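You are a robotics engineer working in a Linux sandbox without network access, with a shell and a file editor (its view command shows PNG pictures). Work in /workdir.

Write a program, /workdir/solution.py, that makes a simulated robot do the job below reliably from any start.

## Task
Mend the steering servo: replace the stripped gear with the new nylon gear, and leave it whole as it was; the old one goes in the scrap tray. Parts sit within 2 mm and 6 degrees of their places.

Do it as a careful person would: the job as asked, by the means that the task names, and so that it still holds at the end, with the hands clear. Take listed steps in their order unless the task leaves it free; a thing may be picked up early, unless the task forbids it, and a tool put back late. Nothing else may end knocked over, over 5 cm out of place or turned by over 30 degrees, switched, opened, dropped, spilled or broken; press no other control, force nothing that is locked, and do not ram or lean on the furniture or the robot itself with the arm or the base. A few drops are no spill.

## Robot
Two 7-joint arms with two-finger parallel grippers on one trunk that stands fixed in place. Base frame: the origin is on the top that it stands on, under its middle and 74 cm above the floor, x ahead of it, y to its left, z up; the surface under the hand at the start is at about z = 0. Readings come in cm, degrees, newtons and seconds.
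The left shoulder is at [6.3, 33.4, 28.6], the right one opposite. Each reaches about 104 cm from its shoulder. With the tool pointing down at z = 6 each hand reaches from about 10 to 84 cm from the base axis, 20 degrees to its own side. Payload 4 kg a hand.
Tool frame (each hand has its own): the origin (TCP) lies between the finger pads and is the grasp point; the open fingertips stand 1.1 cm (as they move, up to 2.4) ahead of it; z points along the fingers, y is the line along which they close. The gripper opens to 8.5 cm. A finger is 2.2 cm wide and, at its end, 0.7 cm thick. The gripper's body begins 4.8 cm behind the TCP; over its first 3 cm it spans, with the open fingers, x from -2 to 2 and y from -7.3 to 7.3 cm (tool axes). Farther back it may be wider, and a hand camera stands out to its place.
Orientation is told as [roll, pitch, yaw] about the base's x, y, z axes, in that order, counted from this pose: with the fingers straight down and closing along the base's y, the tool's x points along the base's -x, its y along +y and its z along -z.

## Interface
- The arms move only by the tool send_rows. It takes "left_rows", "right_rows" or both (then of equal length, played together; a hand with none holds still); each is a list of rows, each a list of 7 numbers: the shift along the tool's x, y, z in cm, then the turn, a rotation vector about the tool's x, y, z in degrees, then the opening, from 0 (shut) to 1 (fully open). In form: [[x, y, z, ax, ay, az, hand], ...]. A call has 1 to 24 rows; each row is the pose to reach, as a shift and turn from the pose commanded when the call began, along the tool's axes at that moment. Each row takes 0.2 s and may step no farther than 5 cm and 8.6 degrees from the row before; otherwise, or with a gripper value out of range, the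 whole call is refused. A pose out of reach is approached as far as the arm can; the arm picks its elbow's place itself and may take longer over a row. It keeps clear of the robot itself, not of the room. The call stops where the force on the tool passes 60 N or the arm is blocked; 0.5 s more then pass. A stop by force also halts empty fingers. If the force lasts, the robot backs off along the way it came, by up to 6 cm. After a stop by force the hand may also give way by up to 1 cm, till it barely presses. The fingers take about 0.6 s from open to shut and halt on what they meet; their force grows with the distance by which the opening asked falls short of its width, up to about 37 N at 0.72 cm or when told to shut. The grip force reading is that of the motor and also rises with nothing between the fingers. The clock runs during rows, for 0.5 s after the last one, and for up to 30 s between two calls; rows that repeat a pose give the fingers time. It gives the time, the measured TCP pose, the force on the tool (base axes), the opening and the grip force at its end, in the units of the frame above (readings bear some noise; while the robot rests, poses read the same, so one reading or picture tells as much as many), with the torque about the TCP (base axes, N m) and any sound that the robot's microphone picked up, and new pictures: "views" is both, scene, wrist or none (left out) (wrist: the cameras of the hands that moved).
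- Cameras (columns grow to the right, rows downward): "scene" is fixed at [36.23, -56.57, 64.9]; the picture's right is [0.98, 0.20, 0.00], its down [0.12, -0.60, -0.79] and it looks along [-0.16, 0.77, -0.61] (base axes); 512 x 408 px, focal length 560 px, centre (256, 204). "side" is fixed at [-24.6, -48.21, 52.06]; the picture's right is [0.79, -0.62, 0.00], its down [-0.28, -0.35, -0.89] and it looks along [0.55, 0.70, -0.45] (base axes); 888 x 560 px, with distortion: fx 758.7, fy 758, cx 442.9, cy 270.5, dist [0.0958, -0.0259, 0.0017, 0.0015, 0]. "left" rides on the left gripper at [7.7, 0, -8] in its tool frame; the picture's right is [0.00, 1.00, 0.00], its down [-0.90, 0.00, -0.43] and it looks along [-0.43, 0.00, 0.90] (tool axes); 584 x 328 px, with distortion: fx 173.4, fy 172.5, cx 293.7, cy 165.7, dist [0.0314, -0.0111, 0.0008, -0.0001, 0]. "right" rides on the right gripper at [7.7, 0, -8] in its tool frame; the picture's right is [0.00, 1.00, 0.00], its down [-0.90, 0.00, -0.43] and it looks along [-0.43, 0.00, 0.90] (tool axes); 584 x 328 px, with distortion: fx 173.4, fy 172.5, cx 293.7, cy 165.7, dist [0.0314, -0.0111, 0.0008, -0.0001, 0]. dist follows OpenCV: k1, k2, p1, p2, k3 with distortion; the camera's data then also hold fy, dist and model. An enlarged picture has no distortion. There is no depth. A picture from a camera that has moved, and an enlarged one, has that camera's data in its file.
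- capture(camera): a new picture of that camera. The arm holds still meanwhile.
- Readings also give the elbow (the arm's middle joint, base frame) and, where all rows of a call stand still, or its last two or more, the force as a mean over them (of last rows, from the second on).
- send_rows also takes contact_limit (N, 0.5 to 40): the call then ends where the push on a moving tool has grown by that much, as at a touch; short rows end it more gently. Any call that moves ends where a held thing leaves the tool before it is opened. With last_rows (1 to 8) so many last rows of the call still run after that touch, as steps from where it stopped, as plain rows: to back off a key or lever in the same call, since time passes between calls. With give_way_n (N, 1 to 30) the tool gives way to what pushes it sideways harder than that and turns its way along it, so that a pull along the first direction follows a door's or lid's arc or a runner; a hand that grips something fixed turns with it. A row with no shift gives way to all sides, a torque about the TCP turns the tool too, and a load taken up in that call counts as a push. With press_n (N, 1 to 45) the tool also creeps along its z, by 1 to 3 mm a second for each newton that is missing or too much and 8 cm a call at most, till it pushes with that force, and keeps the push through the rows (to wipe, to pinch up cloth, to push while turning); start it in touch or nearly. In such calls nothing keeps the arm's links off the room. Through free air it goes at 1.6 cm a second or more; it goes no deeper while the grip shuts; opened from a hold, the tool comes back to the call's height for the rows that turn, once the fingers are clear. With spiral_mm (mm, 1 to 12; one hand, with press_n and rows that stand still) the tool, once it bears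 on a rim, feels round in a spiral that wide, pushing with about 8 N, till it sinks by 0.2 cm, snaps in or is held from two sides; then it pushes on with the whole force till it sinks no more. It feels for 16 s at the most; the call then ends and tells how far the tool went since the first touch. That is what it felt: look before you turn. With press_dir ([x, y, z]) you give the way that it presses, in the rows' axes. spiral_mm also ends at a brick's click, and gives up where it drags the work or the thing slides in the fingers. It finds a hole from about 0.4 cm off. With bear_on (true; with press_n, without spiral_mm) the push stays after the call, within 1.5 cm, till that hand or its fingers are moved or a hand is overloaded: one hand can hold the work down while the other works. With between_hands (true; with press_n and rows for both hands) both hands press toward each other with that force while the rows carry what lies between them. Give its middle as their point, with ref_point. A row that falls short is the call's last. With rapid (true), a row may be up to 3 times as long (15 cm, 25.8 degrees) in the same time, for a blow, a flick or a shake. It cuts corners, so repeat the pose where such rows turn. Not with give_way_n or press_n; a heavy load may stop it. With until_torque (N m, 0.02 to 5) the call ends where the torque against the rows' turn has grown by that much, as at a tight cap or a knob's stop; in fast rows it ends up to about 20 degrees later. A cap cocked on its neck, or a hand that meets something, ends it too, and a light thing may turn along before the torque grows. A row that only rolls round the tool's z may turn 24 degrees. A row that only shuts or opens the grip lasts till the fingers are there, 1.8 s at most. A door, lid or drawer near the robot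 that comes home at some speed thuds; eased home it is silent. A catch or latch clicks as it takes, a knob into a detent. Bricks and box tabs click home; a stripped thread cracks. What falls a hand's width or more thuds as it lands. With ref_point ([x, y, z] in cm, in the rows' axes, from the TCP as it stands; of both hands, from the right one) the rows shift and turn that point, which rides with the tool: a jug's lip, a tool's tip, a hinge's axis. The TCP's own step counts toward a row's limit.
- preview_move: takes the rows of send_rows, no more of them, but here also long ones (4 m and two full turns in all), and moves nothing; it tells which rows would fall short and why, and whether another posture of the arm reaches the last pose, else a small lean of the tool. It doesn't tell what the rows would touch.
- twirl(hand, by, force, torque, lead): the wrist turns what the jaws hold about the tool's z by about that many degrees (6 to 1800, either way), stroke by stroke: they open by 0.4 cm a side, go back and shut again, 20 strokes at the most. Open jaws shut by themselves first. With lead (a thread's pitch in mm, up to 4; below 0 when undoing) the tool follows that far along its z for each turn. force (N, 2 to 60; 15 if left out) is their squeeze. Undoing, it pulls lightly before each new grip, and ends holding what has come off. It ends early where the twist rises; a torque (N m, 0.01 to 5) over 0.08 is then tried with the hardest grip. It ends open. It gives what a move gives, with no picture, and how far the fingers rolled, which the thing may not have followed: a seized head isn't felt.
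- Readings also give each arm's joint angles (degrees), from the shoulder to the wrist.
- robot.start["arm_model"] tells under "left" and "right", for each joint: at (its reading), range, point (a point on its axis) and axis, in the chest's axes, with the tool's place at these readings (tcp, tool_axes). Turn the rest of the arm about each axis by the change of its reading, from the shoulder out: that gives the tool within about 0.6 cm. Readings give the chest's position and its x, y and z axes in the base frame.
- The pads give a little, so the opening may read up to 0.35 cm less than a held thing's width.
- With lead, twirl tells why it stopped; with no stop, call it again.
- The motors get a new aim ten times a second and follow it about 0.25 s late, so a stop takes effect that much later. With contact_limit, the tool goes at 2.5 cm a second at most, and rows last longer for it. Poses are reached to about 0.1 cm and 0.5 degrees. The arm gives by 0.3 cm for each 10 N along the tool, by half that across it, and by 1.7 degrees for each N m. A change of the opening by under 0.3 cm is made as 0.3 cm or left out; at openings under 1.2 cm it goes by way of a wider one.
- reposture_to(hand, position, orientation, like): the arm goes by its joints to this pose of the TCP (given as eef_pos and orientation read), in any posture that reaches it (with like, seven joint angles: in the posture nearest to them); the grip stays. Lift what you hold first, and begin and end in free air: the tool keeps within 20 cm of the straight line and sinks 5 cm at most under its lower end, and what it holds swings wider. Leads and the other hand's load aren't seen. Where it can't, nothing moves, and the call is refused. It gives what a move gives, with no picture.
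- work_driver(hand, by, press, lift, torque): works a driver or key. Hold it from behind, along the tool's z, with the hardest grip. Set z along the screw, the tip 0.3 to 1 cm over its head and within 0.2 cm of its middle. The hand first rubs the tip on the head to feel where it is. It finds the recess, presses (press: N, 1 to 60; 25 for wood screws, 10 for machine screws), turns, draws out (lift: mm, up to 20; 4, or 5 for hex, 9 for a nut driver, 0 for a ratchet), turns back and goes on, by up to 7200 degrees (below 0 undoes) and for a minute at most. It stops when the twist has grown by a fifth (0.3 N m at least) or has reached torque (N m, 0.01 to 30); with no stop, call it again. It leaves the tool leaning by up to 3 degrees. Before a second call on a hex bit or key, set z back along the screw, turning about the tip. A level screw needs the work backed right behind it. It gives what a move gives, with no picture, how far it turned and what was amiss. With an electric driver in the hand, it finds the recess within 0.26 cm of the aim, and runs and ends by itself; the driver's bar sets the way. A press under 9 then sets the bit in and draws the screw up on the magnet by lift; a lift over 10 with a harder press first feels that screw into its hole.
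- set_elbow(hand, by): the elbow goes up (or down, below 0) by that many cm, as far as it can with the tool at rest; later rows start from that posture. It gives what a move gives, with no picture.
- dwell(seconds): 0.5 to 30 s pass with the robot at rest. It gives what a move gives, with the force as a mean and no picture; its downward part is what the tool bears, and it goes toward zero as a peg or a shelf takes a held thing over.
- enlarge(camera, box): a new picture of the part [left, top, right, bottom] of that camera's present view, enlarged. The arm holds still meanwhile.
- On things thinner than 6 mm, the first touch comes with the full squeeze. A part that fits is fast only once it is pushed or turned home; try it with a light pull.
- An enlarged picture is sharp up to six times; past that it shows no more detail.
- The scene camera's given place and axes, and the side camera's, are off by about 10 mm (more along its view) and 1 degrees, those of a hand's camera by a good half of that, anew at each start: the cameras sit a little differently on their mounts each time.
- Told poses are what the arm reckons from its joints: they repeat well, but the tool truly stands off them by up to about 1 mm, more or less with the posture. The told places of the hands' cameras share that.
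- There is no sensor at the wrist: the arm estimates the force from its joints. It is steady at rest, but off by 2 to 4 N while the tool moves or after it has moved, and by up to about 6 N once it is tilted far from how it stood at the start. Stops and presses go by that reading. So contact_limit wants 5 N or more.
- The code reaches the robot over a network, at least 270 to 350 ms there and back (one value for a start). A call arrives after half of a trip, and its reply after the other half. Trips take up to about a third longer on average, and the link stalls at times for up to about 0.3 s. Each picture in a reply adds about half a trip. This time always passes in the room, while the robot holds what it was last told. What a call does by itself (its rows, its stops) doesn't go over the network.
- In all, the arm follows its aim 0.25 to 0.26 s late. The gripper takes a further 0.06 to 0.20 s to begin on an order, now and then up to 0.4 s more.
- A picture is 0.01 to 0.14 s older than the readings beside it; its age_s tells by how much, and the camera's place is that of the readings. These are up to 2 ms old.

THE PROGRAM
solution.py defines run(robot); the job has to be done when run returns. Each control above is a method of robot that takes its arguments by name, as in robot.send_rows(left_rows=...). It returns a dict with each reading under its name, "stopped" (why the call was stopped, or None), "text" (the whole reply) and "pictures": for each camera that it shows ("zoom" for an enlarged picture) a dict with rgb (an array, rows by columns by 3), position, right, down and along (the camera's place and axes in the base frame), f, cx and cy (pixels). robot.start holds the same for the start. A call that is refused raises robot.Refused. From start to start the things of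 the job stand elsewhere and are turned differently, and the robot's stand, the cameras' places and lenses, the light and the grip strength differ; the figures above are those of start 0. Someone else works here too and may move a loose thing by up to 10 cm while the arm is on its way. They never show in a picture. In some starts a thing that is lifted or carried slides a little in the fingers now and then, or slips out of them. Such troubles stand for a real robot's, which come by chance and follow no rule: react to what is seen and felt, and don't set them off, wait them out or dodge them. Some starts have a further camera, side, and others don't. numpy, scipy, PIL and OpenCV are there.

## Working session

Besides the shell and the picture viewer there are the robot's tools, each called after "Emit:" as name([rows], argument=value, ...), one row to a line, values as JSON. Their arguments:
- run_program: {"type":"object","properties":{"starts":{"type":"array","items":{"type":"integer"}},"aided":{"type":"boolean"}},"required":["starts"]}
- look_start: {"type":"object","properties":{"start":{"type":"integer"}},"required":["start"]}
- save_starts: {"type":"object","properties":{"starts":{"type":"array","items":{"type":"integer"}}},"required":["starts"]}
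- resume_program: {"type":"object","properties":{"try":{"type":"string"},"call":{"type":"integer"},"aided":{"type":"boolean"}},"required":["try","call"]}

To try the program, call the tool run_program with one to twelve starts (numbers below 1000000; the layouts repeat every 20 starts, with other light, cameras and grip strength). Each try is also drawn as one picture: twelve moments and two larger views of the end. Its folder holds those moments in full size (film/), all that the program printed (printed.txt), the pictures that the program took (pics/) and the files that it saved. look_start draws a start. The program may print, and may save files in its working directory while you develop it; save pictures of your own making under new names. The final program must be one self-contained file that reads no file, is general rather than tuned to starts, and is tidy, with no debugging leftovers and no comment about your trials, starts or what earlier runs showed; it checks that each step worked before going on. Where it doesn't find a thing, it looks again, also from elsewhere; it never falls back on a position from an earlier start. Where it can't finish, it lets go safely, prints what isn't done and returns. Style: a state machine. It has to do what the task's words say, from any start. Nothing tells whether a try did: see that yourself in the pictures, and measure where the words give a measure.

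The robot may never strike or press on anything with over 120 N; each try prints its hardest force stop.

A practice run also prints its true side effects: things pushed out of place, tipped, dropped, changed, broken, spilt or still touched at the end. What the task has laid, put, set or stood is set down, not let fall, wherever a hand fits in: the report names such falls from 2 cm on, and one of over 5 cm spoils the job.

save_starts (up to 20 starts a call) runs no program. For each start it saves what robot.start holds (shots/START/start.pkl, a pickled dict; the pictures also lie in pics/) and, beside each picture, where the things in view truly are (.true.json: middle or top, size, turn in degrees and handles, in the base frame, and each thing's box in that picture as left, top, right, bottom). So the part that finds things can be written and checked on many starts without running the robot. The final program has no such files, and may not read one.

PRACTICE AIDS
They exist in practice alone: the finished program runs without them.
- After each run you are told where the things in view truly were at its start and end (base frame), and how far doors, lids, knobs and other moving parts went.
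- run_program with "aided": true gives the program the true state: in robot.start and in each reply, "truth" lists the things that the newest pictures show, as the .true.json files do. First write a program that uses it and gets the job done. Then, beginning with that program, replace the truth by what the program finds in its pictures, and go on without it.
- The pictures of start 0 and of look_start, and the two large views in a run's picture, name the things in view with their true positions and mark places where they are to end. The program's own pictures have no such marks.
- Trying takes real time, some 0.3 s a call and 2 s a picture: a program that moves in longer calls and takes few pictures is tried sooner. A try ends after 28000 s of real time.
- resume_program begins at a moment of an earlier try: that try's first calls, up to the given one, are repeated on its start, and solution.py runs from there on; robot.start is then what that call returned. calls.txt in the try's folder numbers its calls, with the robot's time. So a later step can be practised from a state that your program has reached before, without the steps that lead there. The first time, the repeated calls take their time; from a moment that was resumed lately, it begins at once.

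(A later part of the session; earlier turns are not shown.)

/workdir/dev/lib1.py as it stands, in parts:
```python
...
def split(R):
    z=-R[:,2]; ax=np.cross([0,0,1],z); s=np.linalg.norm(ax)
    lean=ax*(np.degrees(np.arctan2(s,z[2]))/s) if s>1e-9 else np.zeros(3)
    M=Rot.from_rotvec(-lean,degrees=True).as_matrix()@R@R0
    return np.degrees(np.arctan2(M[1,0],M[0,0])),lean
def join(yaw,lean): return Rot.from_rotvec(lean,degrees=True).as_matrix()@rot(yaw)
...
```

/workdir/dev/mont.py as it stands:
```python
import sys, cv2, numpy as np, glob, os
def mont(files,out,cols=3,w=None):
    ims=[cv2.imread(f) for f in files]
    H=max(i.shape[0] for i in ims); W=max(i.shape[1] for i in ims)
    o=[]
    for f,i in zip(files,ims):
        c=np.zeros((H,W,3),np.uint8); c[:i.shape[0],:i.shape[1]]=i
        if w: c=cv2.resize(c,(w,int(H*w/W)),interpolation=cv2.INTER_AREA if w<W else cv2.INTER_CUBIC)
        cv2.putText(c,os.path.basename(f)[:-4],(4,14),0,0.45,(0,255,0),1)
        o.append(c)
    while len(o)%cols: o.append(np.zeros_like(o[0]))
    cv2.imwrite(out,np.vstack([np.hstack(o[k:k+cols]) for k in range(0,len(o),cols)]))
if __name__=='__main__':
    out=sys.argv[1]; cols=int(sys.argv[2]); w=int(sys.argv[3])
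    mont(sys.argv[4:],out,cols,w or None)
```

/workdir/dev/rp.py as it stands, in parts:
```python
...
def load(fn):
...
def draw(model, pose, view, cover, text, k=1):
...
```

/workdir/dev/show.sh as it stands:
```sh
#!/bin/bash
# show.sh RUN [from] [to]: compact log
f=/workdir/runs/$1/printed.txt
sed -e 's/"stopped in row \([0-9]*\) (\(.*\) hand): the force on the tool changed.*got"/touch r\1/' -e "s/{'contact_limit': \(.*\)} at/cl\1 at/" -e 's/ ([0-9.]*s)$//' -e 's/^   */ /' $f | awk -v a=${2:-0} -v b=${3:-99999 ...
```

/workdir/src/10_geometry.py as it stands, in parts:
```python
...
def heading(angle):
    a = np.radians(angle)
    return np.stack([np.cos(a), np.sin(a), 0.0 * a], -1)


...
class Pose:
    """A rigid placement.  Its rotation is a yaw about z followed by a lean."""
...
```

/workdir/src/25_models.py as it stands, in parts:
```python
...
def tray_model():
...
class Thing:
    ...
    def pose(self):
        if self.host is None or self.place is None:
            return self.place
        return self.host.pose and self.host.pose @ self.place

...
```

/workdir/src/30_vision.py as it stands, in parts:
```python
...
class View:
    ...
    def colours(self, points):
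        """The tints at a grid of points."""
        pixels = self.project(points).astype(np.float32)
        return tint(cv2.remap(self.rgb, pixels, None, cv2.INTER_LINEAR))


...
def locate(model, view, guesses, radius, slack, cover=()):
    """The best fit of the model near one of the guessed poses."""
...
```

```bash
cd /workdir && dev/show.sh 013_start0 180 225 | cut -c1-170 | head -40; echo; dev/show.sh 013_start4 185 260 | cut -c1-170 | head -50; for s in 13 0 17; do echo == $s;  dev/show.sh 013_start$s | awk '/^ [0-9.]+ [A-Z]+ /{st=$1} /L0.. n=/{print st, $0}' > /tmp/x; python - <<E
import pickle,glob
L={l.split()[1]:l for l in open('/tmp/x')}
o=[]
for f in sorted(glob.glob('runs/013_start$s/L*.pkl')):
    if pickle.load(open(f,'rb'))['name']=='scrap tray' and f[-8:-4] in L: o.append(L[f[-8:-4]].strip())
print('\n'.join(o[:2]+o[2::4]))
E
done
```

```text
 180.9 PLAN right stripped gear -> scrap tray
 grasp [27.    9.38  8.11] yaw -99.3 tilt 0.0 berth [14.17 -2.84  0.69] yaw -99.3 tilt 0.0 goal [14.1  -3.24  3.3 ] yaw -99.3 tilt 0.0
 180.9 APPROACH right stripped gear -> scrap tray
 L026 n=1 share 0.64 [27.07  9.74  1.1 ] yaw -99.5 tilt 0.0
 L027 n=1 share 0.67 [27.07  9.74  5.44] yaw -85.5 tilt 0.5
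 stripped gear in servo: [-0.04 -0.01  4.4 ] yaw 13.9 tilt 0.0 
 186.0 PLAN right stripped gear -> scrap tray
 grasp [27.    9.38  8.11] yaw -99.5 tilt 0.0 berth [14.17 -2.84  0.69] yaw -85.5 tilt 0.0 goal [14.1  -3.24  3.3 ] yaw -99.5 tilt 0.0
 186.0 APPROACH right stripped gear -> scrap tray
 L028 n=1 share 0.62 [27.07  9.76  1.1 ] yaw -99.3 tilt 0.0
 L029 n=1 share 0.67 [27.06  9.77  5.45] yaw -85.5 tilt 0.5
 stripped gear in servo: [-0.03 -0.02  4.4 ] yaw 13.8 tilt 0.0 
 190.4 GRASP right stripped gear -> scrap tray
 send cl6.0 at [27.    9.41  8.09] err [-0.01  0.01 -0.02] F [2.  0.3 2. ] w 3.45 
 202.0 CARRY right stripped gear -> scrap tray
 L030 n=1 share 0.35 [13.6  -3.52  0.37] yaw 168.3 tilt 4.3
 L031 n=60 share 0.59 [13.52 -3.38  0.79] yaw -4.4 tilt 4.4
 L032 n=1 share 0.74 [14.16 -2.79 11.33] yaw -85.5 tilt 0.4
 stripped gear in hand: [-0.35 -0.07 -2.64] yaw 13.9 tilt 0.2 [-0.19  0.12  0.  ]
 205.6 PLAN right stripped gear -> scrap tray
 grasp [14.17 -3.15 13.97] yaw -99.4 tilt 0.2 berth [13.49 -3.38  1.19] yaw -85.5 tilt 0.0 goal [13.49 -3.73  3.83] yaw -99.4 tilt 0.2
 205.6 CARRY right stripped gear -> scrap tray
 L033 n=1 share 0.81 [13.6  -3.33  1.  ] yaw -4.3 tilt 8.0
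 L034 n=1 share 0.72 [13.46 -3.26 11.31] yaw -85.6 tilt 0.2
 stripped gear in hand: [-0.37 -0.06 -2.66] yaw 13.8 tilt 0.3 [-0.33  0.03  0.  ]
 208.9 PLAN right stripped gear -> scrap tray
 grasp [13.45 -3.62 13.97] yaw -99.4 tilt 0.3 berth [ 31.2  -10.28   1.1 ] yaw -125.6 tilt 0.0 goal [ 30.95 -10.55   3.76] yaw -139.4 tilt 0.3
 208.9 CARRY right stripped gear -> None
 L035 n=1 share 0.70 [ 31.13 -10.24  11.32] yaw -125.7 tilt 0.2
 L036 n=26 share 0.70 [ 31.13 -10.24  11.32] yaw -125.7 tilt 0.2
CARRY: the stripped gear cannot be made out in the fingers
 213.1 RECOVER right stripped gear -> None
 216.0 PLAN right stripped gear -> None
 grasp [ 30.93 -10.54  15.  ] yaw -139.6 tilt 0.6 berth [30.35 21.24  1.1 ] yaw -105.8 tilt 0.0 goal [30.2  20.9   3.76] yaw -119.6 tilt 0.3
 216.0 CARRY right stripped gear -> None
 L037 n=1 share 0.72 [30.32 21.37 11.55] yaw -105.7 tilt 0.1
 L038 n=26 share 0.73 [30.32 21.37 11.54] yaw -105.7 tilt 0.1
CARRY: the stripped gear cannot be made out in the fingers
 221.0 RECOVER right stripped gear -> None
 223.8 PLAN right stripped gear -> None

 191.4 CHECK right output gear -> peg
 L025 n=1 share 0.87 [16.45 -9.64  1.83] yaw -171.8 tilt 0.1
 output gear in peg: [0.03 0.04 0.5 ] yaw -171.7 tilt 0.0 
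 193.0 PLAN right stripped gear -> scrap tray
 grasp [20.77  8.64  8.11] yaw -151.8 tilt 0.0 berth [ 24.28 -15.14   1.92] yaw -171.8 tilt 0.0 goal [ 23.89 -15.19   4.53] yaw -171.8 tilt 0.0
 193.0 APPROACH right stripped gear -> scrap tray
 L026 n=1 share 0.46 [21.16  8.79  1.1 ] yaw -151.2 tilt 0.0
 L027 n=1 share 0.63 [21.16  8.82  5.47] yaw -137.8 tilt 0.2
 L028 n=128 share 0.63 [21.16  8.82  5.47] yaw 12.2 tilt 0.2
APPROACH: the stripped gear is not where it was
 197.8 RECOVER right stripped gear -> scrap tray
 201.2 SEARCH right stripped gear -> scrap tray
 L029 n=128 share 0.72 [22.73  9.68  5.22] yaw 12.1 tilt 1.2
 L030 n=64 share 0.17 [29.9  12.67  1.49] yaw 105.9 tilt 136.5
 L031 n=128 share 0.72 [22.73  9.68  5.28] yaw 12.2 tilt 1.1
 L032 n=64 share 0.19 [29.64  5.26  1.45] yaw 98.1 tilt 136.7
 L033 n=32 share 0.23 [ 9.26 -0.75  1.51] yaw 102.0 tilt 137.9
 L034 n=32 share 0.28 [9.8  0.51 0.39] yaw -75.0 tilt 33.1
 L035 n=64 share 0.16 [29.33  0.24  2.55] yaw -69.4 tilt 135.3
 L036 n=32 share 0.19 [6.13 0.97 1.44] yaw 68.1 tilt 137.9
 L037 n=32 share 0.19 [6.06 3.63 1.37] yaw 96.1 tilt 138.2
 L038 n=64 share 0.07 [24.26 24.56  2.54] yaw -5.9 tilt 137.7
 L039 n=96 share 0.17 [23.47 12.5   2.15] yaw 13.5 tilt 2.4
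 L040 n=64 share 0.13 [29.99  8.68  2.6 ] yaw 106.4 tilt 136.2
 L041 n=64 share 0.14 [29.75 10.79  1.51] yaw 84.8 tilt 137.7
 L042 n=128 share 0.67 [21.1   8.87  5.63] yaw 12.3 tilt 0.5
 stripped gear in servo: [ 0.   -0.07  4.4 ] yaw 163.5 tilt 0.0 
== 13
42.6  L007 n=60 share 0.78 [ 16.76 -15.58   0.07] yaw 65.1 tilt 2.4
200.2  L030 n=1 share 0.26 [ 17.01 -16.43   0.1 ] yaw 67.1 tilt 2.4
200.2  L031 n=60 share 0.73 [ 16.01 -16.91   0.47] yaw 90.0 tilt 5.0
224.7  L043 n=1 share 0.71 [ 16.05 -16.87   0.55] yaw 88.7 tilt 7.9
247.8  L055 n=1 share 0.78 [ 16.05 -17.09   0.52] yaw 88.8 tilt 8.0
270.9  L067 n=1 share 0.80 [ 16.09 -17.07   0.58] yaw 88.8 tilt 8.1
293.8  L079 n=1 share 0.79 [ 16.11 -17.06   0.56] yaw 88.8 tilt 8.1
316.7  L091 n=1 share 0.69 [ 16.04 -16.87   0.51] yaw 88.7 tilt 7.8
== 0
42.6  L007 n=30 share 0.78 [14.16 -2.8   0.29] yaw 164.4 tilt 5.6
202.0  L030 n=1 share 0.35 [13.6  -3.52  0.37] yaw 168.3 tilt 4.3
202.0  L031 n=60 share 0.59 [13.52 -3.38  0.79] yaw -4.4 tilt 4.4
== 17
43.6  L007 n=60 share 0.68 [17.31 -9.49  0.21] yaw -0.9 tilt 6.0
205.9  L030 n=1 share 0.89 [16.52 -9.38  0.79] yaw -4.2 tilt 8.9
210.0  L032 n=1 share 0.90 [16.47 -9.3   0.9 ] yaw -3.7 tilt 9.8
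```

```bash
cd /workdir && cat > dev/o2.py <<'E'
from rp import *
import collections
R=collections.defaultdict(list)
for fn in sorted(glob.glob('/workdir/runs/01[23]_*/L*.pkl')):
    d=pickle.load(open(fn,'rb'))
    if d['name'] not in('nylon gear','stripped gear') or d['share']<0.55: continue
    d=load(fn); pose=d['result']; v=d['view']
    pts=pose.out(0.943*UP+0.85*heading(np.arange(0,360,15)))
    t=np.median(v.colours(pts[None])[0],0)
    R[(d['name'],fn.split('/')[-2])].append(t)
for k in sorted(R):
    a=np.array(R[k]); print(k,len(a),'r-b',(a[:,0]-a[:,1]).min().round(2),(a[:,0]-a[:,1]).max().round(2),'bright',a[:,2].min().round(2),a[:,2].max().round(2))
E
cd dev && python o2.py; cd ..; dev/show.sh 013_start4 260 340 | cut -c1-170 | head -30
```

```text
('nylon gear', '012_start2') 6 r-b 0.0 0.2 bright 4.82 5.58
('nylon gear', '013_start0') 1 r-b 0.06 0.06 bright 5.28 5.28
('nylon gear', '013_start1') 6 r-b 0.05 0.08 bright 4.26 5.31
('nylon gear', '013_start13') 1 r-b 0.04 0.04 bright 5.45 5.45
('nylon gear', '013_start17') 6 r-b 0.05 0.08 bright 4.65 5.42
('nylon gear', '013_start4') 1 r-b -0.02 -0.02 bright 5.48 5.48
('nylon gear', '013_start8') 6 r-b 0.06 0.08 bright 4.64 5.42
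('stripped gear', '012_start2') 7 r-b 0.6 0.71 bright 4.3 4.97
('stripped gear', '013_start0') 56 r-b 0.36 0.57 bright 3.54 4.62
('stripped gear', '013_start1') 7 r-b 0.5 0.61 bright 3.18 4.35
('stripped gear', '013_start13') 54 r-b 0.34 0.53 bright 4.39 4.78
('stripped gear', '013_start17') 6 r-b 0.55 0.59 bright 3.72 4.75
('stripped gear', '013_start4') 18 r-b 0.28 0.49 bright 4.46 5.44
('stripped gear', '013_start8') 6 r-b 0.51 0.6 bright 3.67 4.73
 294.7 PLAN right stripped gear -> scrap tray
 grasp [20.77  8.65  8.11] yaw -151.2 tilt 0.0 berth [ 24.28 -15.14   1.92] yaw -27.8 tilt 0.0 goal [ 23.89 -15.06   4.53] yaw 168.8 tilt 0.0
 294.7 APPROACH right stripped gear -> scrap tray
 L043 n=1 share 0.46 [21.18  8.76  1.1 ] yaw -151.3 tilt 0.0
 L044 n=1 share 0.62 [21.16  8.78  5.46] yaw 12.2 tilt 0.0
 L045 n=128 share 0.62 [21.15  8.77  5.44] yaw 12.2 tilt 0.1
APPROACH: the stripped gear is not where it was
 303.1 RECOVER right stripped gear -> scrap tray
 306.5 SEARCH right stripped gear -> scrap tray
 L046 n=128 share 0.73 [22.73  9.69  5.25] yaw 12.2 tilt 0.9
 L047 n=64 share 0.13 [29.74 11.96  1.51] yaw 77.9 tilt 137.9
 L048 n=128 share 0.72 [22.69  9.65  5.15] yaw 12.3 tilt 1.3
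 L049 n=64 share 0.19 [29.96  7.58  2.6 ] yaw 84.6 tilt 135.7
 L050 n=32 share 0.14 [9.6  1.93 0.21] yaw 93.1 tilt 31.7
 L051 n=32 share 0.28 [9.02 0.5  1.53] yaw 136.1 tilt 138.0
 L052 n=64 share 0.14 [10.1  15.01  0.22] yaw 85.0 tilt 35.5
 L053 n=32 share 0.20 [5.73 1.18 1.5 ] yaw 81.3 tilt 137.8
 L054 n=32 share 0.19 [6.38 2.73 1.49] yaw 94.9 tilt 136.5
 L055 n=32 share 0.18 [5.99 3.87 1.47] yaw 109.5 tilt 135.1
 L056 n=64 share 0.16 [22.99 12.49  1.13] yaw -6.8 tilt 1.9
 L057 n=64 share 0.20 [29.97  7.95  2.57] yaw 77.3 tilt 135.9
 L058 n=64 share 0.17 [29.69 10.55  1.48] yaw 72.8 tilt 136.8
 L059 n=128 share 0.63 [21.12  8.87  5.62] yaw -17.7 tilt 0.3
 stripped gear in servo: [-0.   -0.09  4.4 ] yaw 133.6 tilt 0.0 
```

```bash
cd /workdir && dev/show.sh 013_start4 340 600 | grep -v "share 0.[012]" | cut -c1-170 | head -60; cd runs/013_start4; python ../../dev/mont.py /tmp/m.png 3 584 L007.jpg L020.jpg L026.jpg L027.jpg L029.jpg ../013_start0/L030.jpg ../013_start0/L031.jpg ../013_start0/L033.jpg ../013_start13/L007.jpg
```

```text
 396.6 PLAN right stripped gear -> scrap tray
 grasp [20.79  8.65  8.11] yaw -151.3 tilt 0.0 berth [ 24.28 -15.14   1.92] yaw -57.8 tilt 0.0 goal [ 23.89 -15.06   4.53] yaw 168.7 tilt 0.0
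 396.6 APPROACH right stripped gear -> scrap tray
 L060 n=1 share 0.45 [21.15  8.79  1.1 ] yaw -151.2 tilt 0.0
 L061 n=1 share 0.60 [21.17  8.82  5.51] yaw -17.9 tilt 0.2
 L062 n=128 share 0.61 [21.14  8.81  5.46] yaw 12.1 tilt 0.1
APPROACH: the stripped gear is not where it was
 404.7 RECOVER right stripped gear -> scrap tray
 408.1 SEARCH right stripped gear -> scrap tray
 L063 n=128 share 0.72 [22.75  9.67  5.24] yaw 12.2 tilt 1.1
 L065 n=128 share 0.72 [22.73  9.69  5.18] yaw 12.2 tilt 1.0
 L076 n=128 share 0.65 [21.14  8.84  5.58] yaw 12.3 tilt 0.3
 stripped gear in servo: [-0.02 -0.03  4.4 ] yaw 163.4 tilt 0.0 
 496.8 PLAN right stripped gear -> scrap tray
 grasp [20.8   8.63  8.11] yaw -151.2 tilt 0.0 berth [ 24.28 -15.14   1.92] yaw -27.8 tilt 0.0 goal [ 23.89 -15.06   4.53] yaw 168.8 tilt 0.0
 496.8 APPROACH right stripped gear -> scrap tray
 L077 n=1 share 0.46 [21.16  8.79  1.1 ] yaw -151.2 tilt 0.0
 L078 n=1 share 0.63 [21.16  8.82  5.48] yaw 12.2 tilt 0.1
 L079 n=128 share 0.63 [21.14  8.81  5.44] yaw 12.2 tilt 0.2
APPROACH: the stripped gear is not where it was
 505.1 RECOVER right stripped gear -> scrap tray
 508.4 SEARCH right stripped gear -> scrap tray
 L080 n=128 share 0.72 [22.74  9.67  5.25] yaw -17.8 tilt 1.0
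 511.4 PLAN right stripped gear -> scrap tray
 553.1 PLAN left stripped gear -> scrap tray
 unreachable [ 23.43 -15.12   4.71] yaw -1.2 tilt 12.0
 unreachable [ 23.48 -15.41   4.71] yaw 18.8 tilt 12.0
 unreachable [ 23.49 -14.83   4.71] yaw -21.2 tilt 12.0
 grasp [23.19  8.94  8.04] yaw 118.7 tilt 12.2 berth [ 24.28 -15.14   1.92] yaw 42.2 tilt 0.0 goal [ 25.14 -15.16   4.71] yaw 178.8 tilt 12.0
 553.1 APPROACH left stripped gear -> scrap tray
 L086 n=1 share 0.54 [22.65  9.72  4.94] yaw -7.4 tilt 0.7
 562.8 PLAN left stripped gear -> scrap tray
 522.7 PLAN right stripped gear -> scrap tray
 574.4 PLAN left stripped gear -> scrap tray
 578.4 PLAN right stripped gear -> scrap tray
 580.8 PLAN left stripped gear -> scrap tray
 583.2 PLAN right stripped gear -> scrap tray
 585.6 PLAN left stripped gear -> scrap tray
 588.0 PLAN right stripped gear -> scrap tray
 590.4 PLAN left stripped gear -> scrap tray
 592.9 PLAN right stripped gear -> scrap tray
 595.3 PLAN left stripped gear -> scrap tray
 597.7 PLAN right stripped gear -> scrap tray
```

View /tmp/m.png

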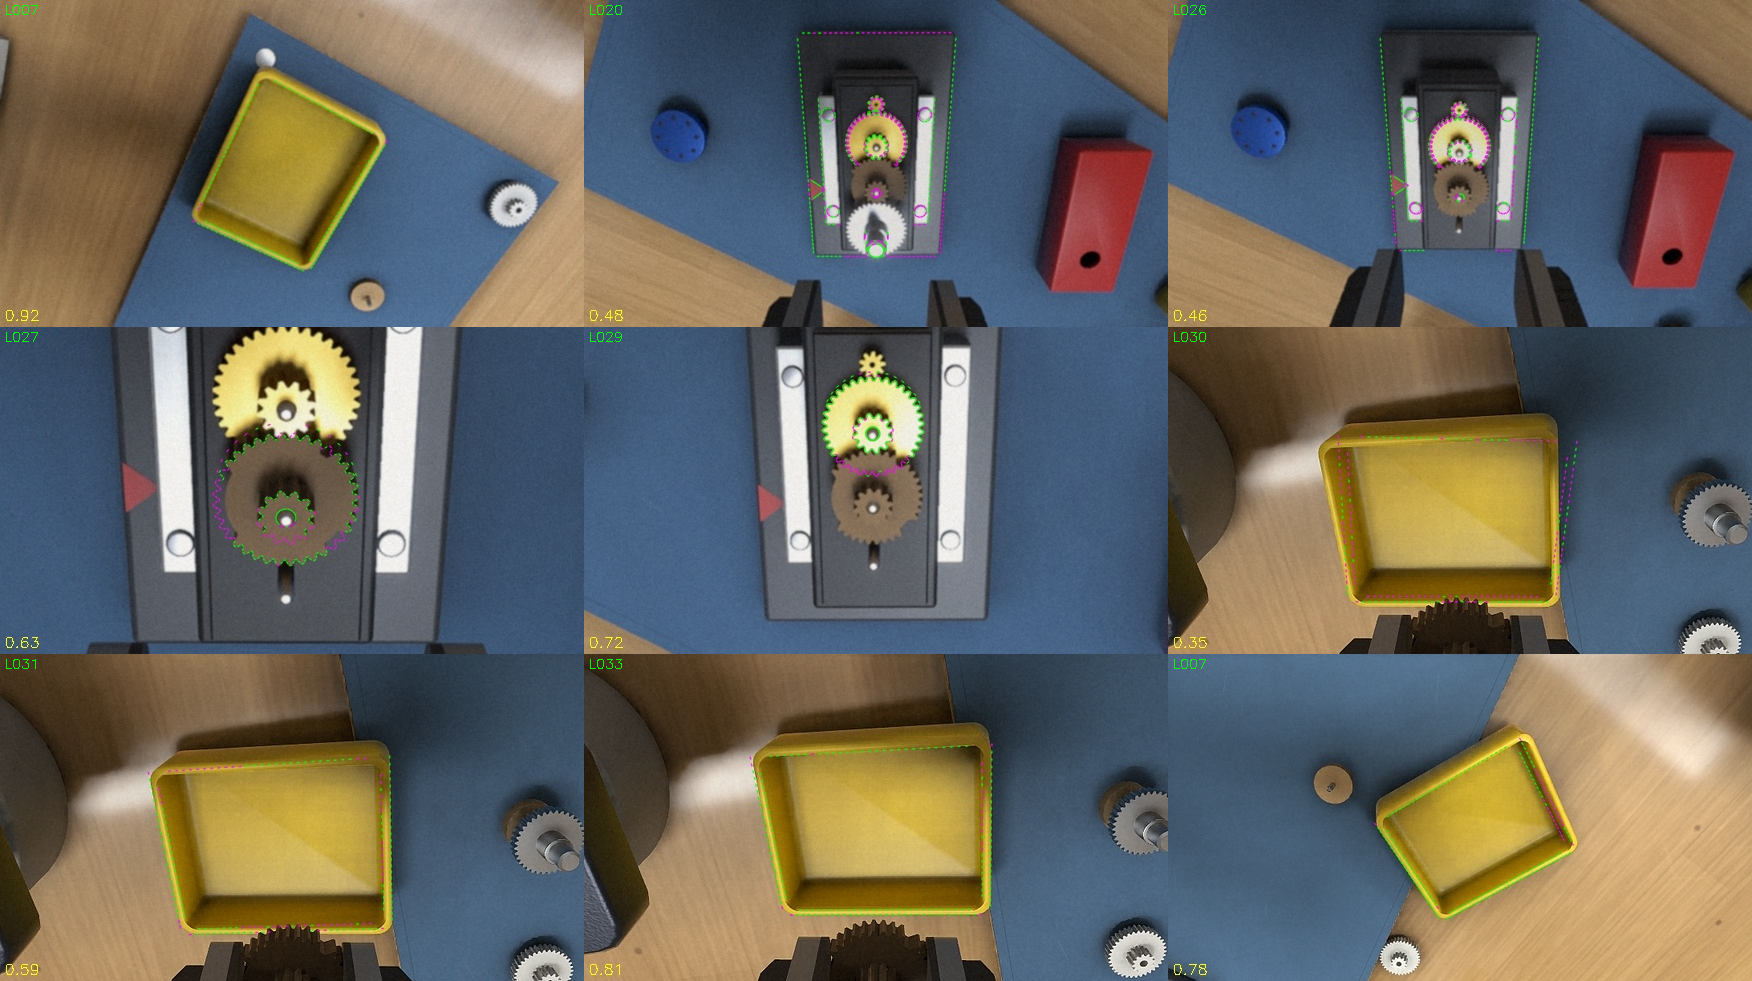

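```bash
cd /workdir && cat > dev/o3.py <<'E'
from rp import *
T={'012_start2':(23.0,-3.4,1.1),'011_start2':(23.0,-3.4,1.1),'013_start4':(24.1,-15,1.1),'013_start8':(33,6.5,1.1),'013_start1':(7.1,8.2,1.1)}
D=[]
for r,t in T.items():
    for fn in sorted(glob.glob(f'/workdir/runs/{r}/L*.pkl')):
        if pickle.load(open(fn,'rb'))['name']=='scrap tray': D.append((fn,load(fn),vec(*t)))
ims=[]
for fn,d,t in D:
    f=locate(tray_model(),d['view'],d['guesses'],d['radius'],d['slack'],d['cover'])
    print(fn[-20:],'%.2f'%f.share,f.pose.pos-t,'yaw %.1f tilt %.1f'%(f.pose.yaw,f.pose.tilt))
    ims.append(draw(tray_model(),Pose.of(t,f.pose.yaw),d['view'],d['cover'],fn[-20:],1.5))
cv2.imwrite('/tmp/m.png',np.vstack([np.hstack([ims[1],ims[4]]),np.hstack([ims[8],ims[-1]])])[...,::-1])
E
cd dev && python o3.py
```

```text
/012_start2/L007.pkl 0.75 [-0.1   0.09 -0.2 ] yaw 18.1 tilt 4.2
/012_start2/L033.pkl 0.72 [-0.09 -0.24 -0.2 ] yaw 18.7 tilt 4.1
/012_start2/L035.pkl 0.77 [-0.1  -0.21 -0.17] yaw 18.7 tilt 4.0
/012_start2/L038.pkl 0.72 [ 0.06 -0.14 -0.09] yaw 17.3 tilt 2.8
/012_start2/L081.pkl 0.82 [0.14 0.02 0.07] yaw 17.4 tilt 2.0
/011_start2/L007.pkl 0.76 [-0.04  0.09 -0.28] yaw 17.8 tilt 1.6
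/013_start4/L007.pkl 0.92 [ 0.2  -0.12  0.42] yaw 87.2 tilt 2.7
/013_start8/L007.pkl 0.78 [ 0.16  0.13 -0.18] yaw 8.6 tilt 4.5
/013_start8/L030.pkl 0.75 [ 0.19  0.08 -0.11] yaw 8.5 tilt 2.4
/013_start8/L033.pkl 0.73 [ 0.2   0.08 -0.11] yaw 8.5 tilt 2.2
/013_start8/L063.pkl 0.82 [ 0.19 -0.1  -0.14] yaw 8.4 tilt 0.5
/013_start1/L007.pkl 0.89 [ 0.49 -0.15  0.86] yaw 125.6 tilt 1.9
/013_start1/L030.pkl 0.69 [0.62 0.16 0.95] yaw 125.1 tilt 1.5
/013_start1/L032.pkl 0.69 [0.69 0.23 1.05] yaw 125.5 tilt 2.2
/013_start1/L035.pkl 0.72 [0.67 0.25 1.04] yaw 125.5 tilt 2.2
/013_start1/L065.pkl 0.70 [0.48 0.54 1.13] yaw 125.2 tilt 0.9
```

View /tmp/m.png

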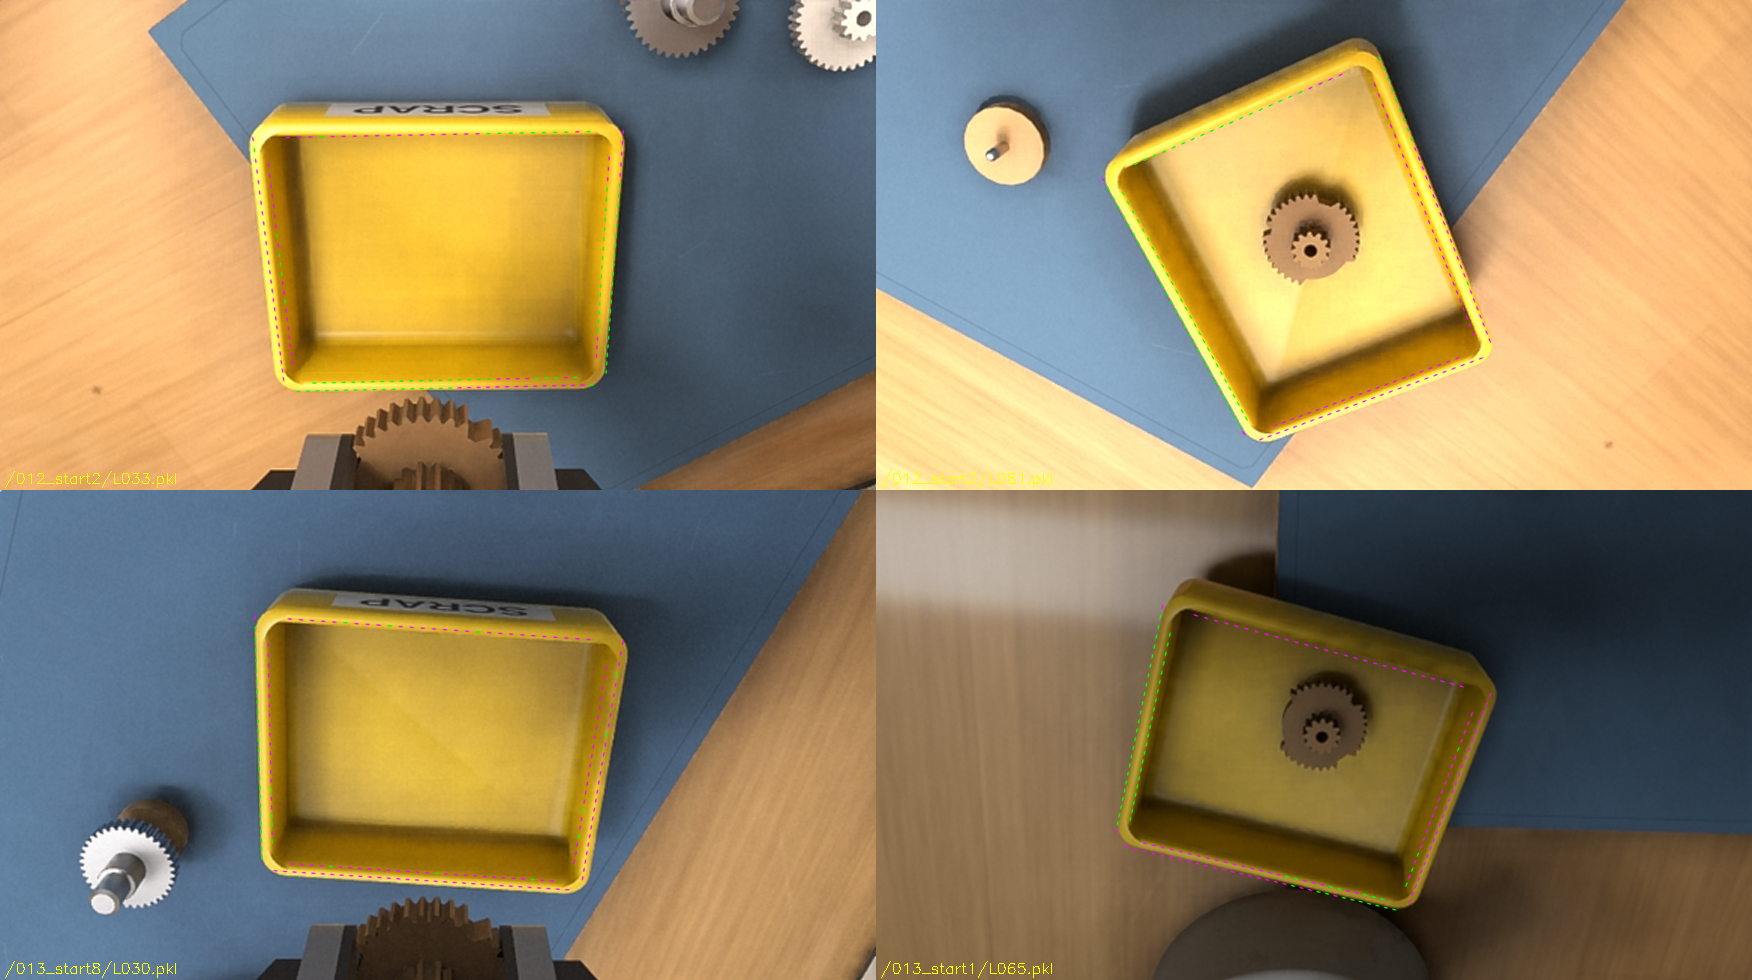

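```bash
cd /workdir && python - <<'E'
import json,glob
for k in range(20):
    T={}
    for f in glob.glob(f'shots/{k}/pics/000_*.true.json'):
        for t in json.load(open(f))['things']:
            if 'size' in t: T[t['name']+('' if 'centre' in t else '_top')]=t
    print(k,{n[:9]:(t['size'],t.get('tilt')) for n,t in sorted(T.items()) if n not in('leaflet','repair board')})
E
```

```text
0 {'blue serv': ([2.6, 2.6, 1.3], 0), 'gear cove': ([8.0, 3.5, 2.5], 0), 'nylon gea': ([2.3, 2.3, 1.6], 0), 'scrap tra': ([7.6, 6.0], None), 'steering ': ([11.6, 7.2, 6.2], 0)}
1 {'blue serv': ([2.6, 2.6, 1.3], 0), 'gear cove': ([8.0, 3.5, 2.5], 0), 'nylon gea': ([2.3, 2.3, 1.6], 0), 'scrap tra': ([7.6, 6.0], None), 'steering ': ([11.6, 7.2, 6.2], 0)}
2 {'blue serv': ([2.6, 2.6, 1.3], 0), 'gear cove': ([8.0, 3.5, 2.5], 0), 'nylon gea': ([2.3, 2.3, 1.6], 0), 'scrap tra': ([7.6, 6.0], None), 'steering ': ([11.6, 7.2, 6.2], 0)}
3 {'blue serv': ([2.6, 2.6, 1.3], 0), 'gear cove': ([8.0, 3.5, 2.5], 0), 'nylon gea': ([2.3, 2.3, 1.6], 0), 'scrap tra': ([7.6, 6.0], None), 'steering ': ([11.6, 7.2, 6.2], 0)}
4 {'blue serv': ([2.6, 2.6, 1.3], 0), 'gear cove': ([8.0, 3.5, 2.5], 0), 'nylon gea': ([2.3, 2.3, 1.6], 0), 'scrap tra': ([7.6, 6.0], None), 'steering ': ([11.6, 7.2, 6.2], 0)}
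5 {'blue serv': ([2.6, 2.6, 1.3], 0), 'gear cove': ([8.0, 3.5, 2.5], 0), 'nylon gea': ([2.3, 2.3, 1.6], 0), 'scrap tra': ([7.6, 6.0], None), 'steering ': ([11.6, 7.2, 6.2], 0)}
6 {'blue serv': ([2.6, 2.6, 1.3], 0), 'gear cove': ([8.0, 3.5, 2.5], 0), 'nylon gea': ([2.3, 2.3, 1.6], 0), 'scrap tra': ([7.6, 6.0], None), 'steering ': ([11.6, 7.2, 6.2], 0)}
7 {'blue serv': ([2.6, 2.6, 1.3], 0), 'gear cove': ([8.0, 3.5, 2.5], 0), 'nylon gea': ([2.3, 2.3, 1.6], 0), 'scrap tra': ([7.6, 6.0], None), 'steering ': ([11.6, 7.2, 6.2], 0)}
8 {'blue serv': ([2.6, 2.6, 1.3], 0), 'gear cove': ([8.0, 3.5, 2.5], 0), 'nylon gea': ([2.3, 2.3, 1.6], 34), 'scrap tra': ([7.6, 6.0], None), 'steering ': ([11.6, 7.2, 6.2], 0)}
9 {'blue serv': ([2.6, 2.6, 1.3], 0), 'gear cove': ([8.0, 3.5, 2.5], 0), 'nylon gea': ([2.3, 2.3, 1.6], 0), 'scrap tra': ([7.6, 6.0], None), 'steering ': ([11.6, 7.2, 6.2], 0)}
10 {'blue serv': ([2.6, 2.6, 1.3], 0), 'gear cove': ([8.0, 3.5, 2.5], 0), 'nylon gea': ([2.3, 2.3, 1.6], 0), 'scrap tra': ([7.6, 6.0], None), 'steering ': ([11.6, 7.2, 6.2], 0)}
11 {'blue serv': ([2.6, 2.6, 1.3], 0), 'gear cove': ([8.0, 3.5, 2.5], 0), 'nylon gea': ([2.3, 2.3, 1.6], 0), 'scrap tra': ([7.6, 6.0], None), 'steering ': ([11.6, 7.2, 6.2], 0)}
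12 {'blue serv': ([2.6, 2.6, 1.3], 0), 'gear cove': ([8.0, 3.5, 2.5], 0), 'nylon gea': ([2.3, 2.3, 1.6], 0), 'scrap tra': ([7.6, 6.0], None), 'steering ': ([11.6, 7.2, 6.2], 0)}
13 {'blue serv': ([2.6, 2.6, 1.3], 0), 'gear cove': ([8.0, 3.5, 2.5], 0), 'nylon gea': ([2.3, 2.3, 1.6], 0), 'scrap tra': ([7.6, 6.0], None), 'steering ': ([11.6, 7.2, 6.2], 0)}
14 {'blue serv': ([2.6, 2.6, 1.3], 0), 'gear cove': ([8.0, 3.5, 2.5], 0), 'nylon gea': ([2.3, 2.3, 1.6], 0), 'scrap tra': ([7.6, 6.0], None), 'steering ': ([11.6, 7.2, 6.2], 0)}
15 {'blue serv': ([2.6, 2.6, 1.3], 0), 'gear cove': ([8.0, 3.5, 2.5], 0), 'nylon gea': ([2.3, 2.3, 1.6], 0), 'scrap tra': ([7.6, 6.0], None), 'steering ': ([11.6, 7.2, 6.2], 0)}
16 {'blue serv': ([2.6, 2.6, 1.3], 0), 'gear cove': ([8.0, 3.5, 2.5], 0), 'nylon gea': ([2.3, 2.3, 1.6], 34), 'scrap tra': ([7.6, 6.0], None), 'steering ': ([11.6, 7.2, 6.2], 0)}
17 {'blue serv': ([2.6, 2.6, 1.3], 0), 'gear cove': ([8.0, 3.5, 2.5], 0), 'nylon gea': ([2.3, 2.3, 1.6], 0), 'scrap tra': ([7.6, 6.0], None), 'steering ': ([11.6, 7.2, 6.2], 0)}
18 {'blue serv': ([2.6, 2.6, 1.3], 0), 'gear cove': ([8.0, 3.5, 2.5], 0), 'nylon gea': ([2.3, 2.3, 1.6], 0), 'scrap tra': ([7.6, 6.0], None), 'steering ': ([11.6, 7.2, 6.2], 0)}
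19 {'blue serv': ([2.6, 2.6, 1.3], 0), 'gear cove': ([8.0, 3.5, 2.5], 0), 'nylon gea': ([2.3, 2.3, 1.6], 0), 'scrap tra': ([7.6, 6.0], None), 'steering ': ([11.6, 7.2, 6.2], 0)}
```

```bash
cd /workdir && for s in 1 4; do dev/show.sh 013_start$s 0 130 | grep -E "L0|mount" | cut -c1-110; done; python - <<'E'
import json
for s in (1,2,4,8):
    d=json.load(open(f'/workdir/shots/{s}/pics/000_right.json')); print(s,{k:d[k] for k in d if k in('f','fy','cx','cy','dist')})
E
```

```text
 L001 n=60 share 0.64 [35.6  24.55  1.17] yaw -163.2 tilt 3.2
 L002 n=3 share 0.65 [35.65 24.51  1.07] yaw -163.1 tilt 0.7
 mount [ 0.    0.03 -0.06] [-0.14 -0.02 -0.01] [35.77 24.51  1.1 ] yaw -163.0 tilt 0.0 misfit 0.000
 L003 n=3 share 0.81 [35.98 23.85  1.14] yaw -163.0 tilt 0.4
 mount [-0.61 -0.34 -0.24] [-0.06  0.01  0.11] [35.27 23.96  1.1 ] yaw -163.1 tilt 0.0 misfit 0.001
 L004 n=3 share 0.79 [35.31 23.98  1.09] yaw -163.0 tilt 0.3
 mount [-0.59 -0.35 -0.24] [-0.13 -0.06  0.08] [35.28 23.95  1.1 ] yaw -163.1 tilt 0.0 misfit 0.010
 L005 n=3 share 0.62 [35.28 23.97  0.97] yaw -163.4 tilt 0.7
 mount [-0.62 -0.36 -0.27] [-0.21 -0.01  0.23] [35.28 23.94  1.1 ] yaw -163.3 tilt 0.0 misfit 0.019
 L006 n=3 share 0.80 [35.31 23.91  1.09] yaw -163.3 tilt 0.1
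 mount [-0.62 -0.36 -0.26] [-0.21  0.    0.29] [35.28 23.93  1.1 ] yaw -163.4 tilt 0.0 misfit 0.019
 L007 n=60 share 0.89 [7.59 8.05 1.96] yaw 125.6 tilt 1.9
 L008 n=1 share 0.85 [16.36 10.68  1.1 ] yaw 0.8 tilt 0.0
 L009 n=32 share 0.88 [20.63  1.83  1.23] yaw 6.4 tilt 0.4
 L010 n=1 share 0.78 [35.3  23.95  1.1 ] yaw -163.4 tilt 0.0
 L011 n=1 share 0.90 [33.66 23.46  7.9 ] yaw -163.3 tilt 0.1
 L012 n=1 share 0.88 [23.33 22.   11.28] yaw -163.5 tilt 0.5
 L013 n=1 share 0.87 [23.28 21.96  4.14] yaw -163.5 tilt 0.2
 L014 n=1 share 0.90 [23.34 21.92  1.03] yaw -163.7 tilt 1.0
 L015 n=1 share 0.72 [35.26 23.95  1.1 ] yaw -163.5 tilt 0.0
 L016 n=1 share 0.83 [35.41 24.01  5.15] yaw -163.4 tilt 1.5
 L017 n=1 share 0.85 [23.15 10.66 11.13] yaw -163.1 tilt 0.7
 L018 n=1 share 0.86 [26.12 11.54  4.12] yaw -163.3 tilt 0.2
 L001 n=60 share 0.62 [21.57  8.82  0.56] yaw -151.2 tilt 1.6
 L002 n=3 share 0.69 [21.68  8.95  0.65] yaw -151.8 tilt 1.1
 mount [ 0.    0.26 -0.54] [1.17 0.26 0.12] [21.26  9.05  1.1 ] yaw -151.3 tilt 0.0 misfit 0.001
 L003 n=3 share 0.68 [21.41  9.18  0.99] yaw -151.1 tilt 1.4
 mount [ 0.16  0.28 -0.57] [ 1.1  -0.2  -0.16] [21.31  9.05  1.1 ] yaw -151.2 tilt 0.0 misfit 0.002
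 L004 n=3 share 0.70 [21.33  8.89  1.16] yaw -151.4 tilt 0.7
 mount [ 0.08  0.09 -0.59] [ 0.72 -0.29 -0.16] [21.21  8.96  1.1 ] yaw -151.4 tilt 0.0 misfit 0.044
 L005 n=3 share 0.70 [21.35  9.03  1.19] yaw -151.7 tilt 1.3
 mount [ 0.03  0.05 -0.57] [ 0.57 -0.16 -0.15] [21.22  8.95  1.1 ] yaw -151.5 tilt 0.0 misfit 0.040
 L006 n=3 share 0.80 [21.21  8.99  1.14] yaw -151.9 tilt 0.3
 mount [ 0.03  0.03 -0.57] [ 0.54 -0.18 -0.08] [21.22  8.96  1.1 ] yaw -151.6 tilt 0.0 misfit 0.039
 L007 n=30 share 0.92 [ 24.3  -15.12   1.52] yaw 87.2 tilt 2.7
 L008 n=1 share 0.77 [16.39 -9.69  1.1 ] yaw 18.1 tilt 0.0
 L009 n=32 share 0.79 [ 12.07 -18.37   1.24] yaw -3.7 tilt 0.3
 L010 n=1 share 0.75 [21.17  8.97  1.1 ] yaw -151.8 tilt 0.0
 L011 n=1 share 0.91 [19.65  8.18  7.88] yaw -151.7 tilt 0.6
 L012 n=1 share 0.90 [17.27 18.2  11.32] yaw -151.5 tilt 1.0
 L013 n=1 share 0.87 [17.41 18.06  4.11] yaw -151.5 tilt 0.4
 L014 n=1 share 0.89 [17.49 18.    1.08] yaw -151.6 tilt 0.6
 L015 n=1 share 0.74 [21.16  8.95  1.1 ] yaw -151.7 tilt 0.0
 L016 n=1 share 0.80 [21.32  9.01  5.14] yaw -151.5 tilt 1.7
 L081 n=3 share 0.45 [20.51  8.42  1.22] yaw -151.4 tilt 0.7
 mount [-0.   -0.03  0.06] [-0.18 -0.41 -0.2 ] [20.66  8.27  1.1 ] yaw -151.7 tilt 0.0 misfit 0.000
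 L082 n=3 share 0.57 [21.6   8.28  0.88] yaw -151.6 tilt 0.4
 mount [0.59 0.52 0.21] [-0.23 -0.12 -0.16] [21.13  9.08  1.1 ] yaw -151.6 tilt 0.0 misfit 0.012
 L083 n=3 share 0.60 [21.    9.05  0.88] yaw -151.6 tilt 0.4
 mount [0.4  0.53 0.06] [-0.1   0.21 -0.2 ] [21.13  8.99  1.1 ] yaw -151.5 tilt 0.0 misfit 0.027
 L084 n=3 share 0.62 [21.11  8.94  1.02] yaw -151.2 tilt 0.2
 mount [0.41 0.51 0.02] [-0.14  0.15 -0.26] [21.14  8.97  1.1 ] yaw -151.4 tilt 0.0 misfit 0.033
 L085 n=3 share 0.48 [21.03  8.79  0.69] yaw -150.2 tilt 0.6
 mount [ 0.41  0.51 -0.07] [-0.13  0.11 -0.25] [21.15  8.96  1.1 ] yaw -151.2 tilt 0.0 misfit 0.048
1 {'f': 173.4, 'cx': 293.7, 'cy': 165.7, 'fy': 172.5, 'dist': [0.0314, -0.0111, 0.0008, -0.0001, 0]}
2 {'f': 173.4, 'cx': 293.7, 'cy': 165.7, 'fy': 172.5, 'dist': [0.0314, -0.0111, 0.0008, -0.0001, 0]}
4 {'f': 173.4, 'cx': 293.7, 'cy': 165.7, 'fy': 172.5, 'dist': [0.0314, -0.0111, 0.0008, -0.0001, 0]}
8 {'f': 173.4, 'cx': 293.7, 'cy': 165.7, 'fy': 172.5, 'dist': [0.0314, -0.0111, 0.0008, -0.0001, 0]}
```

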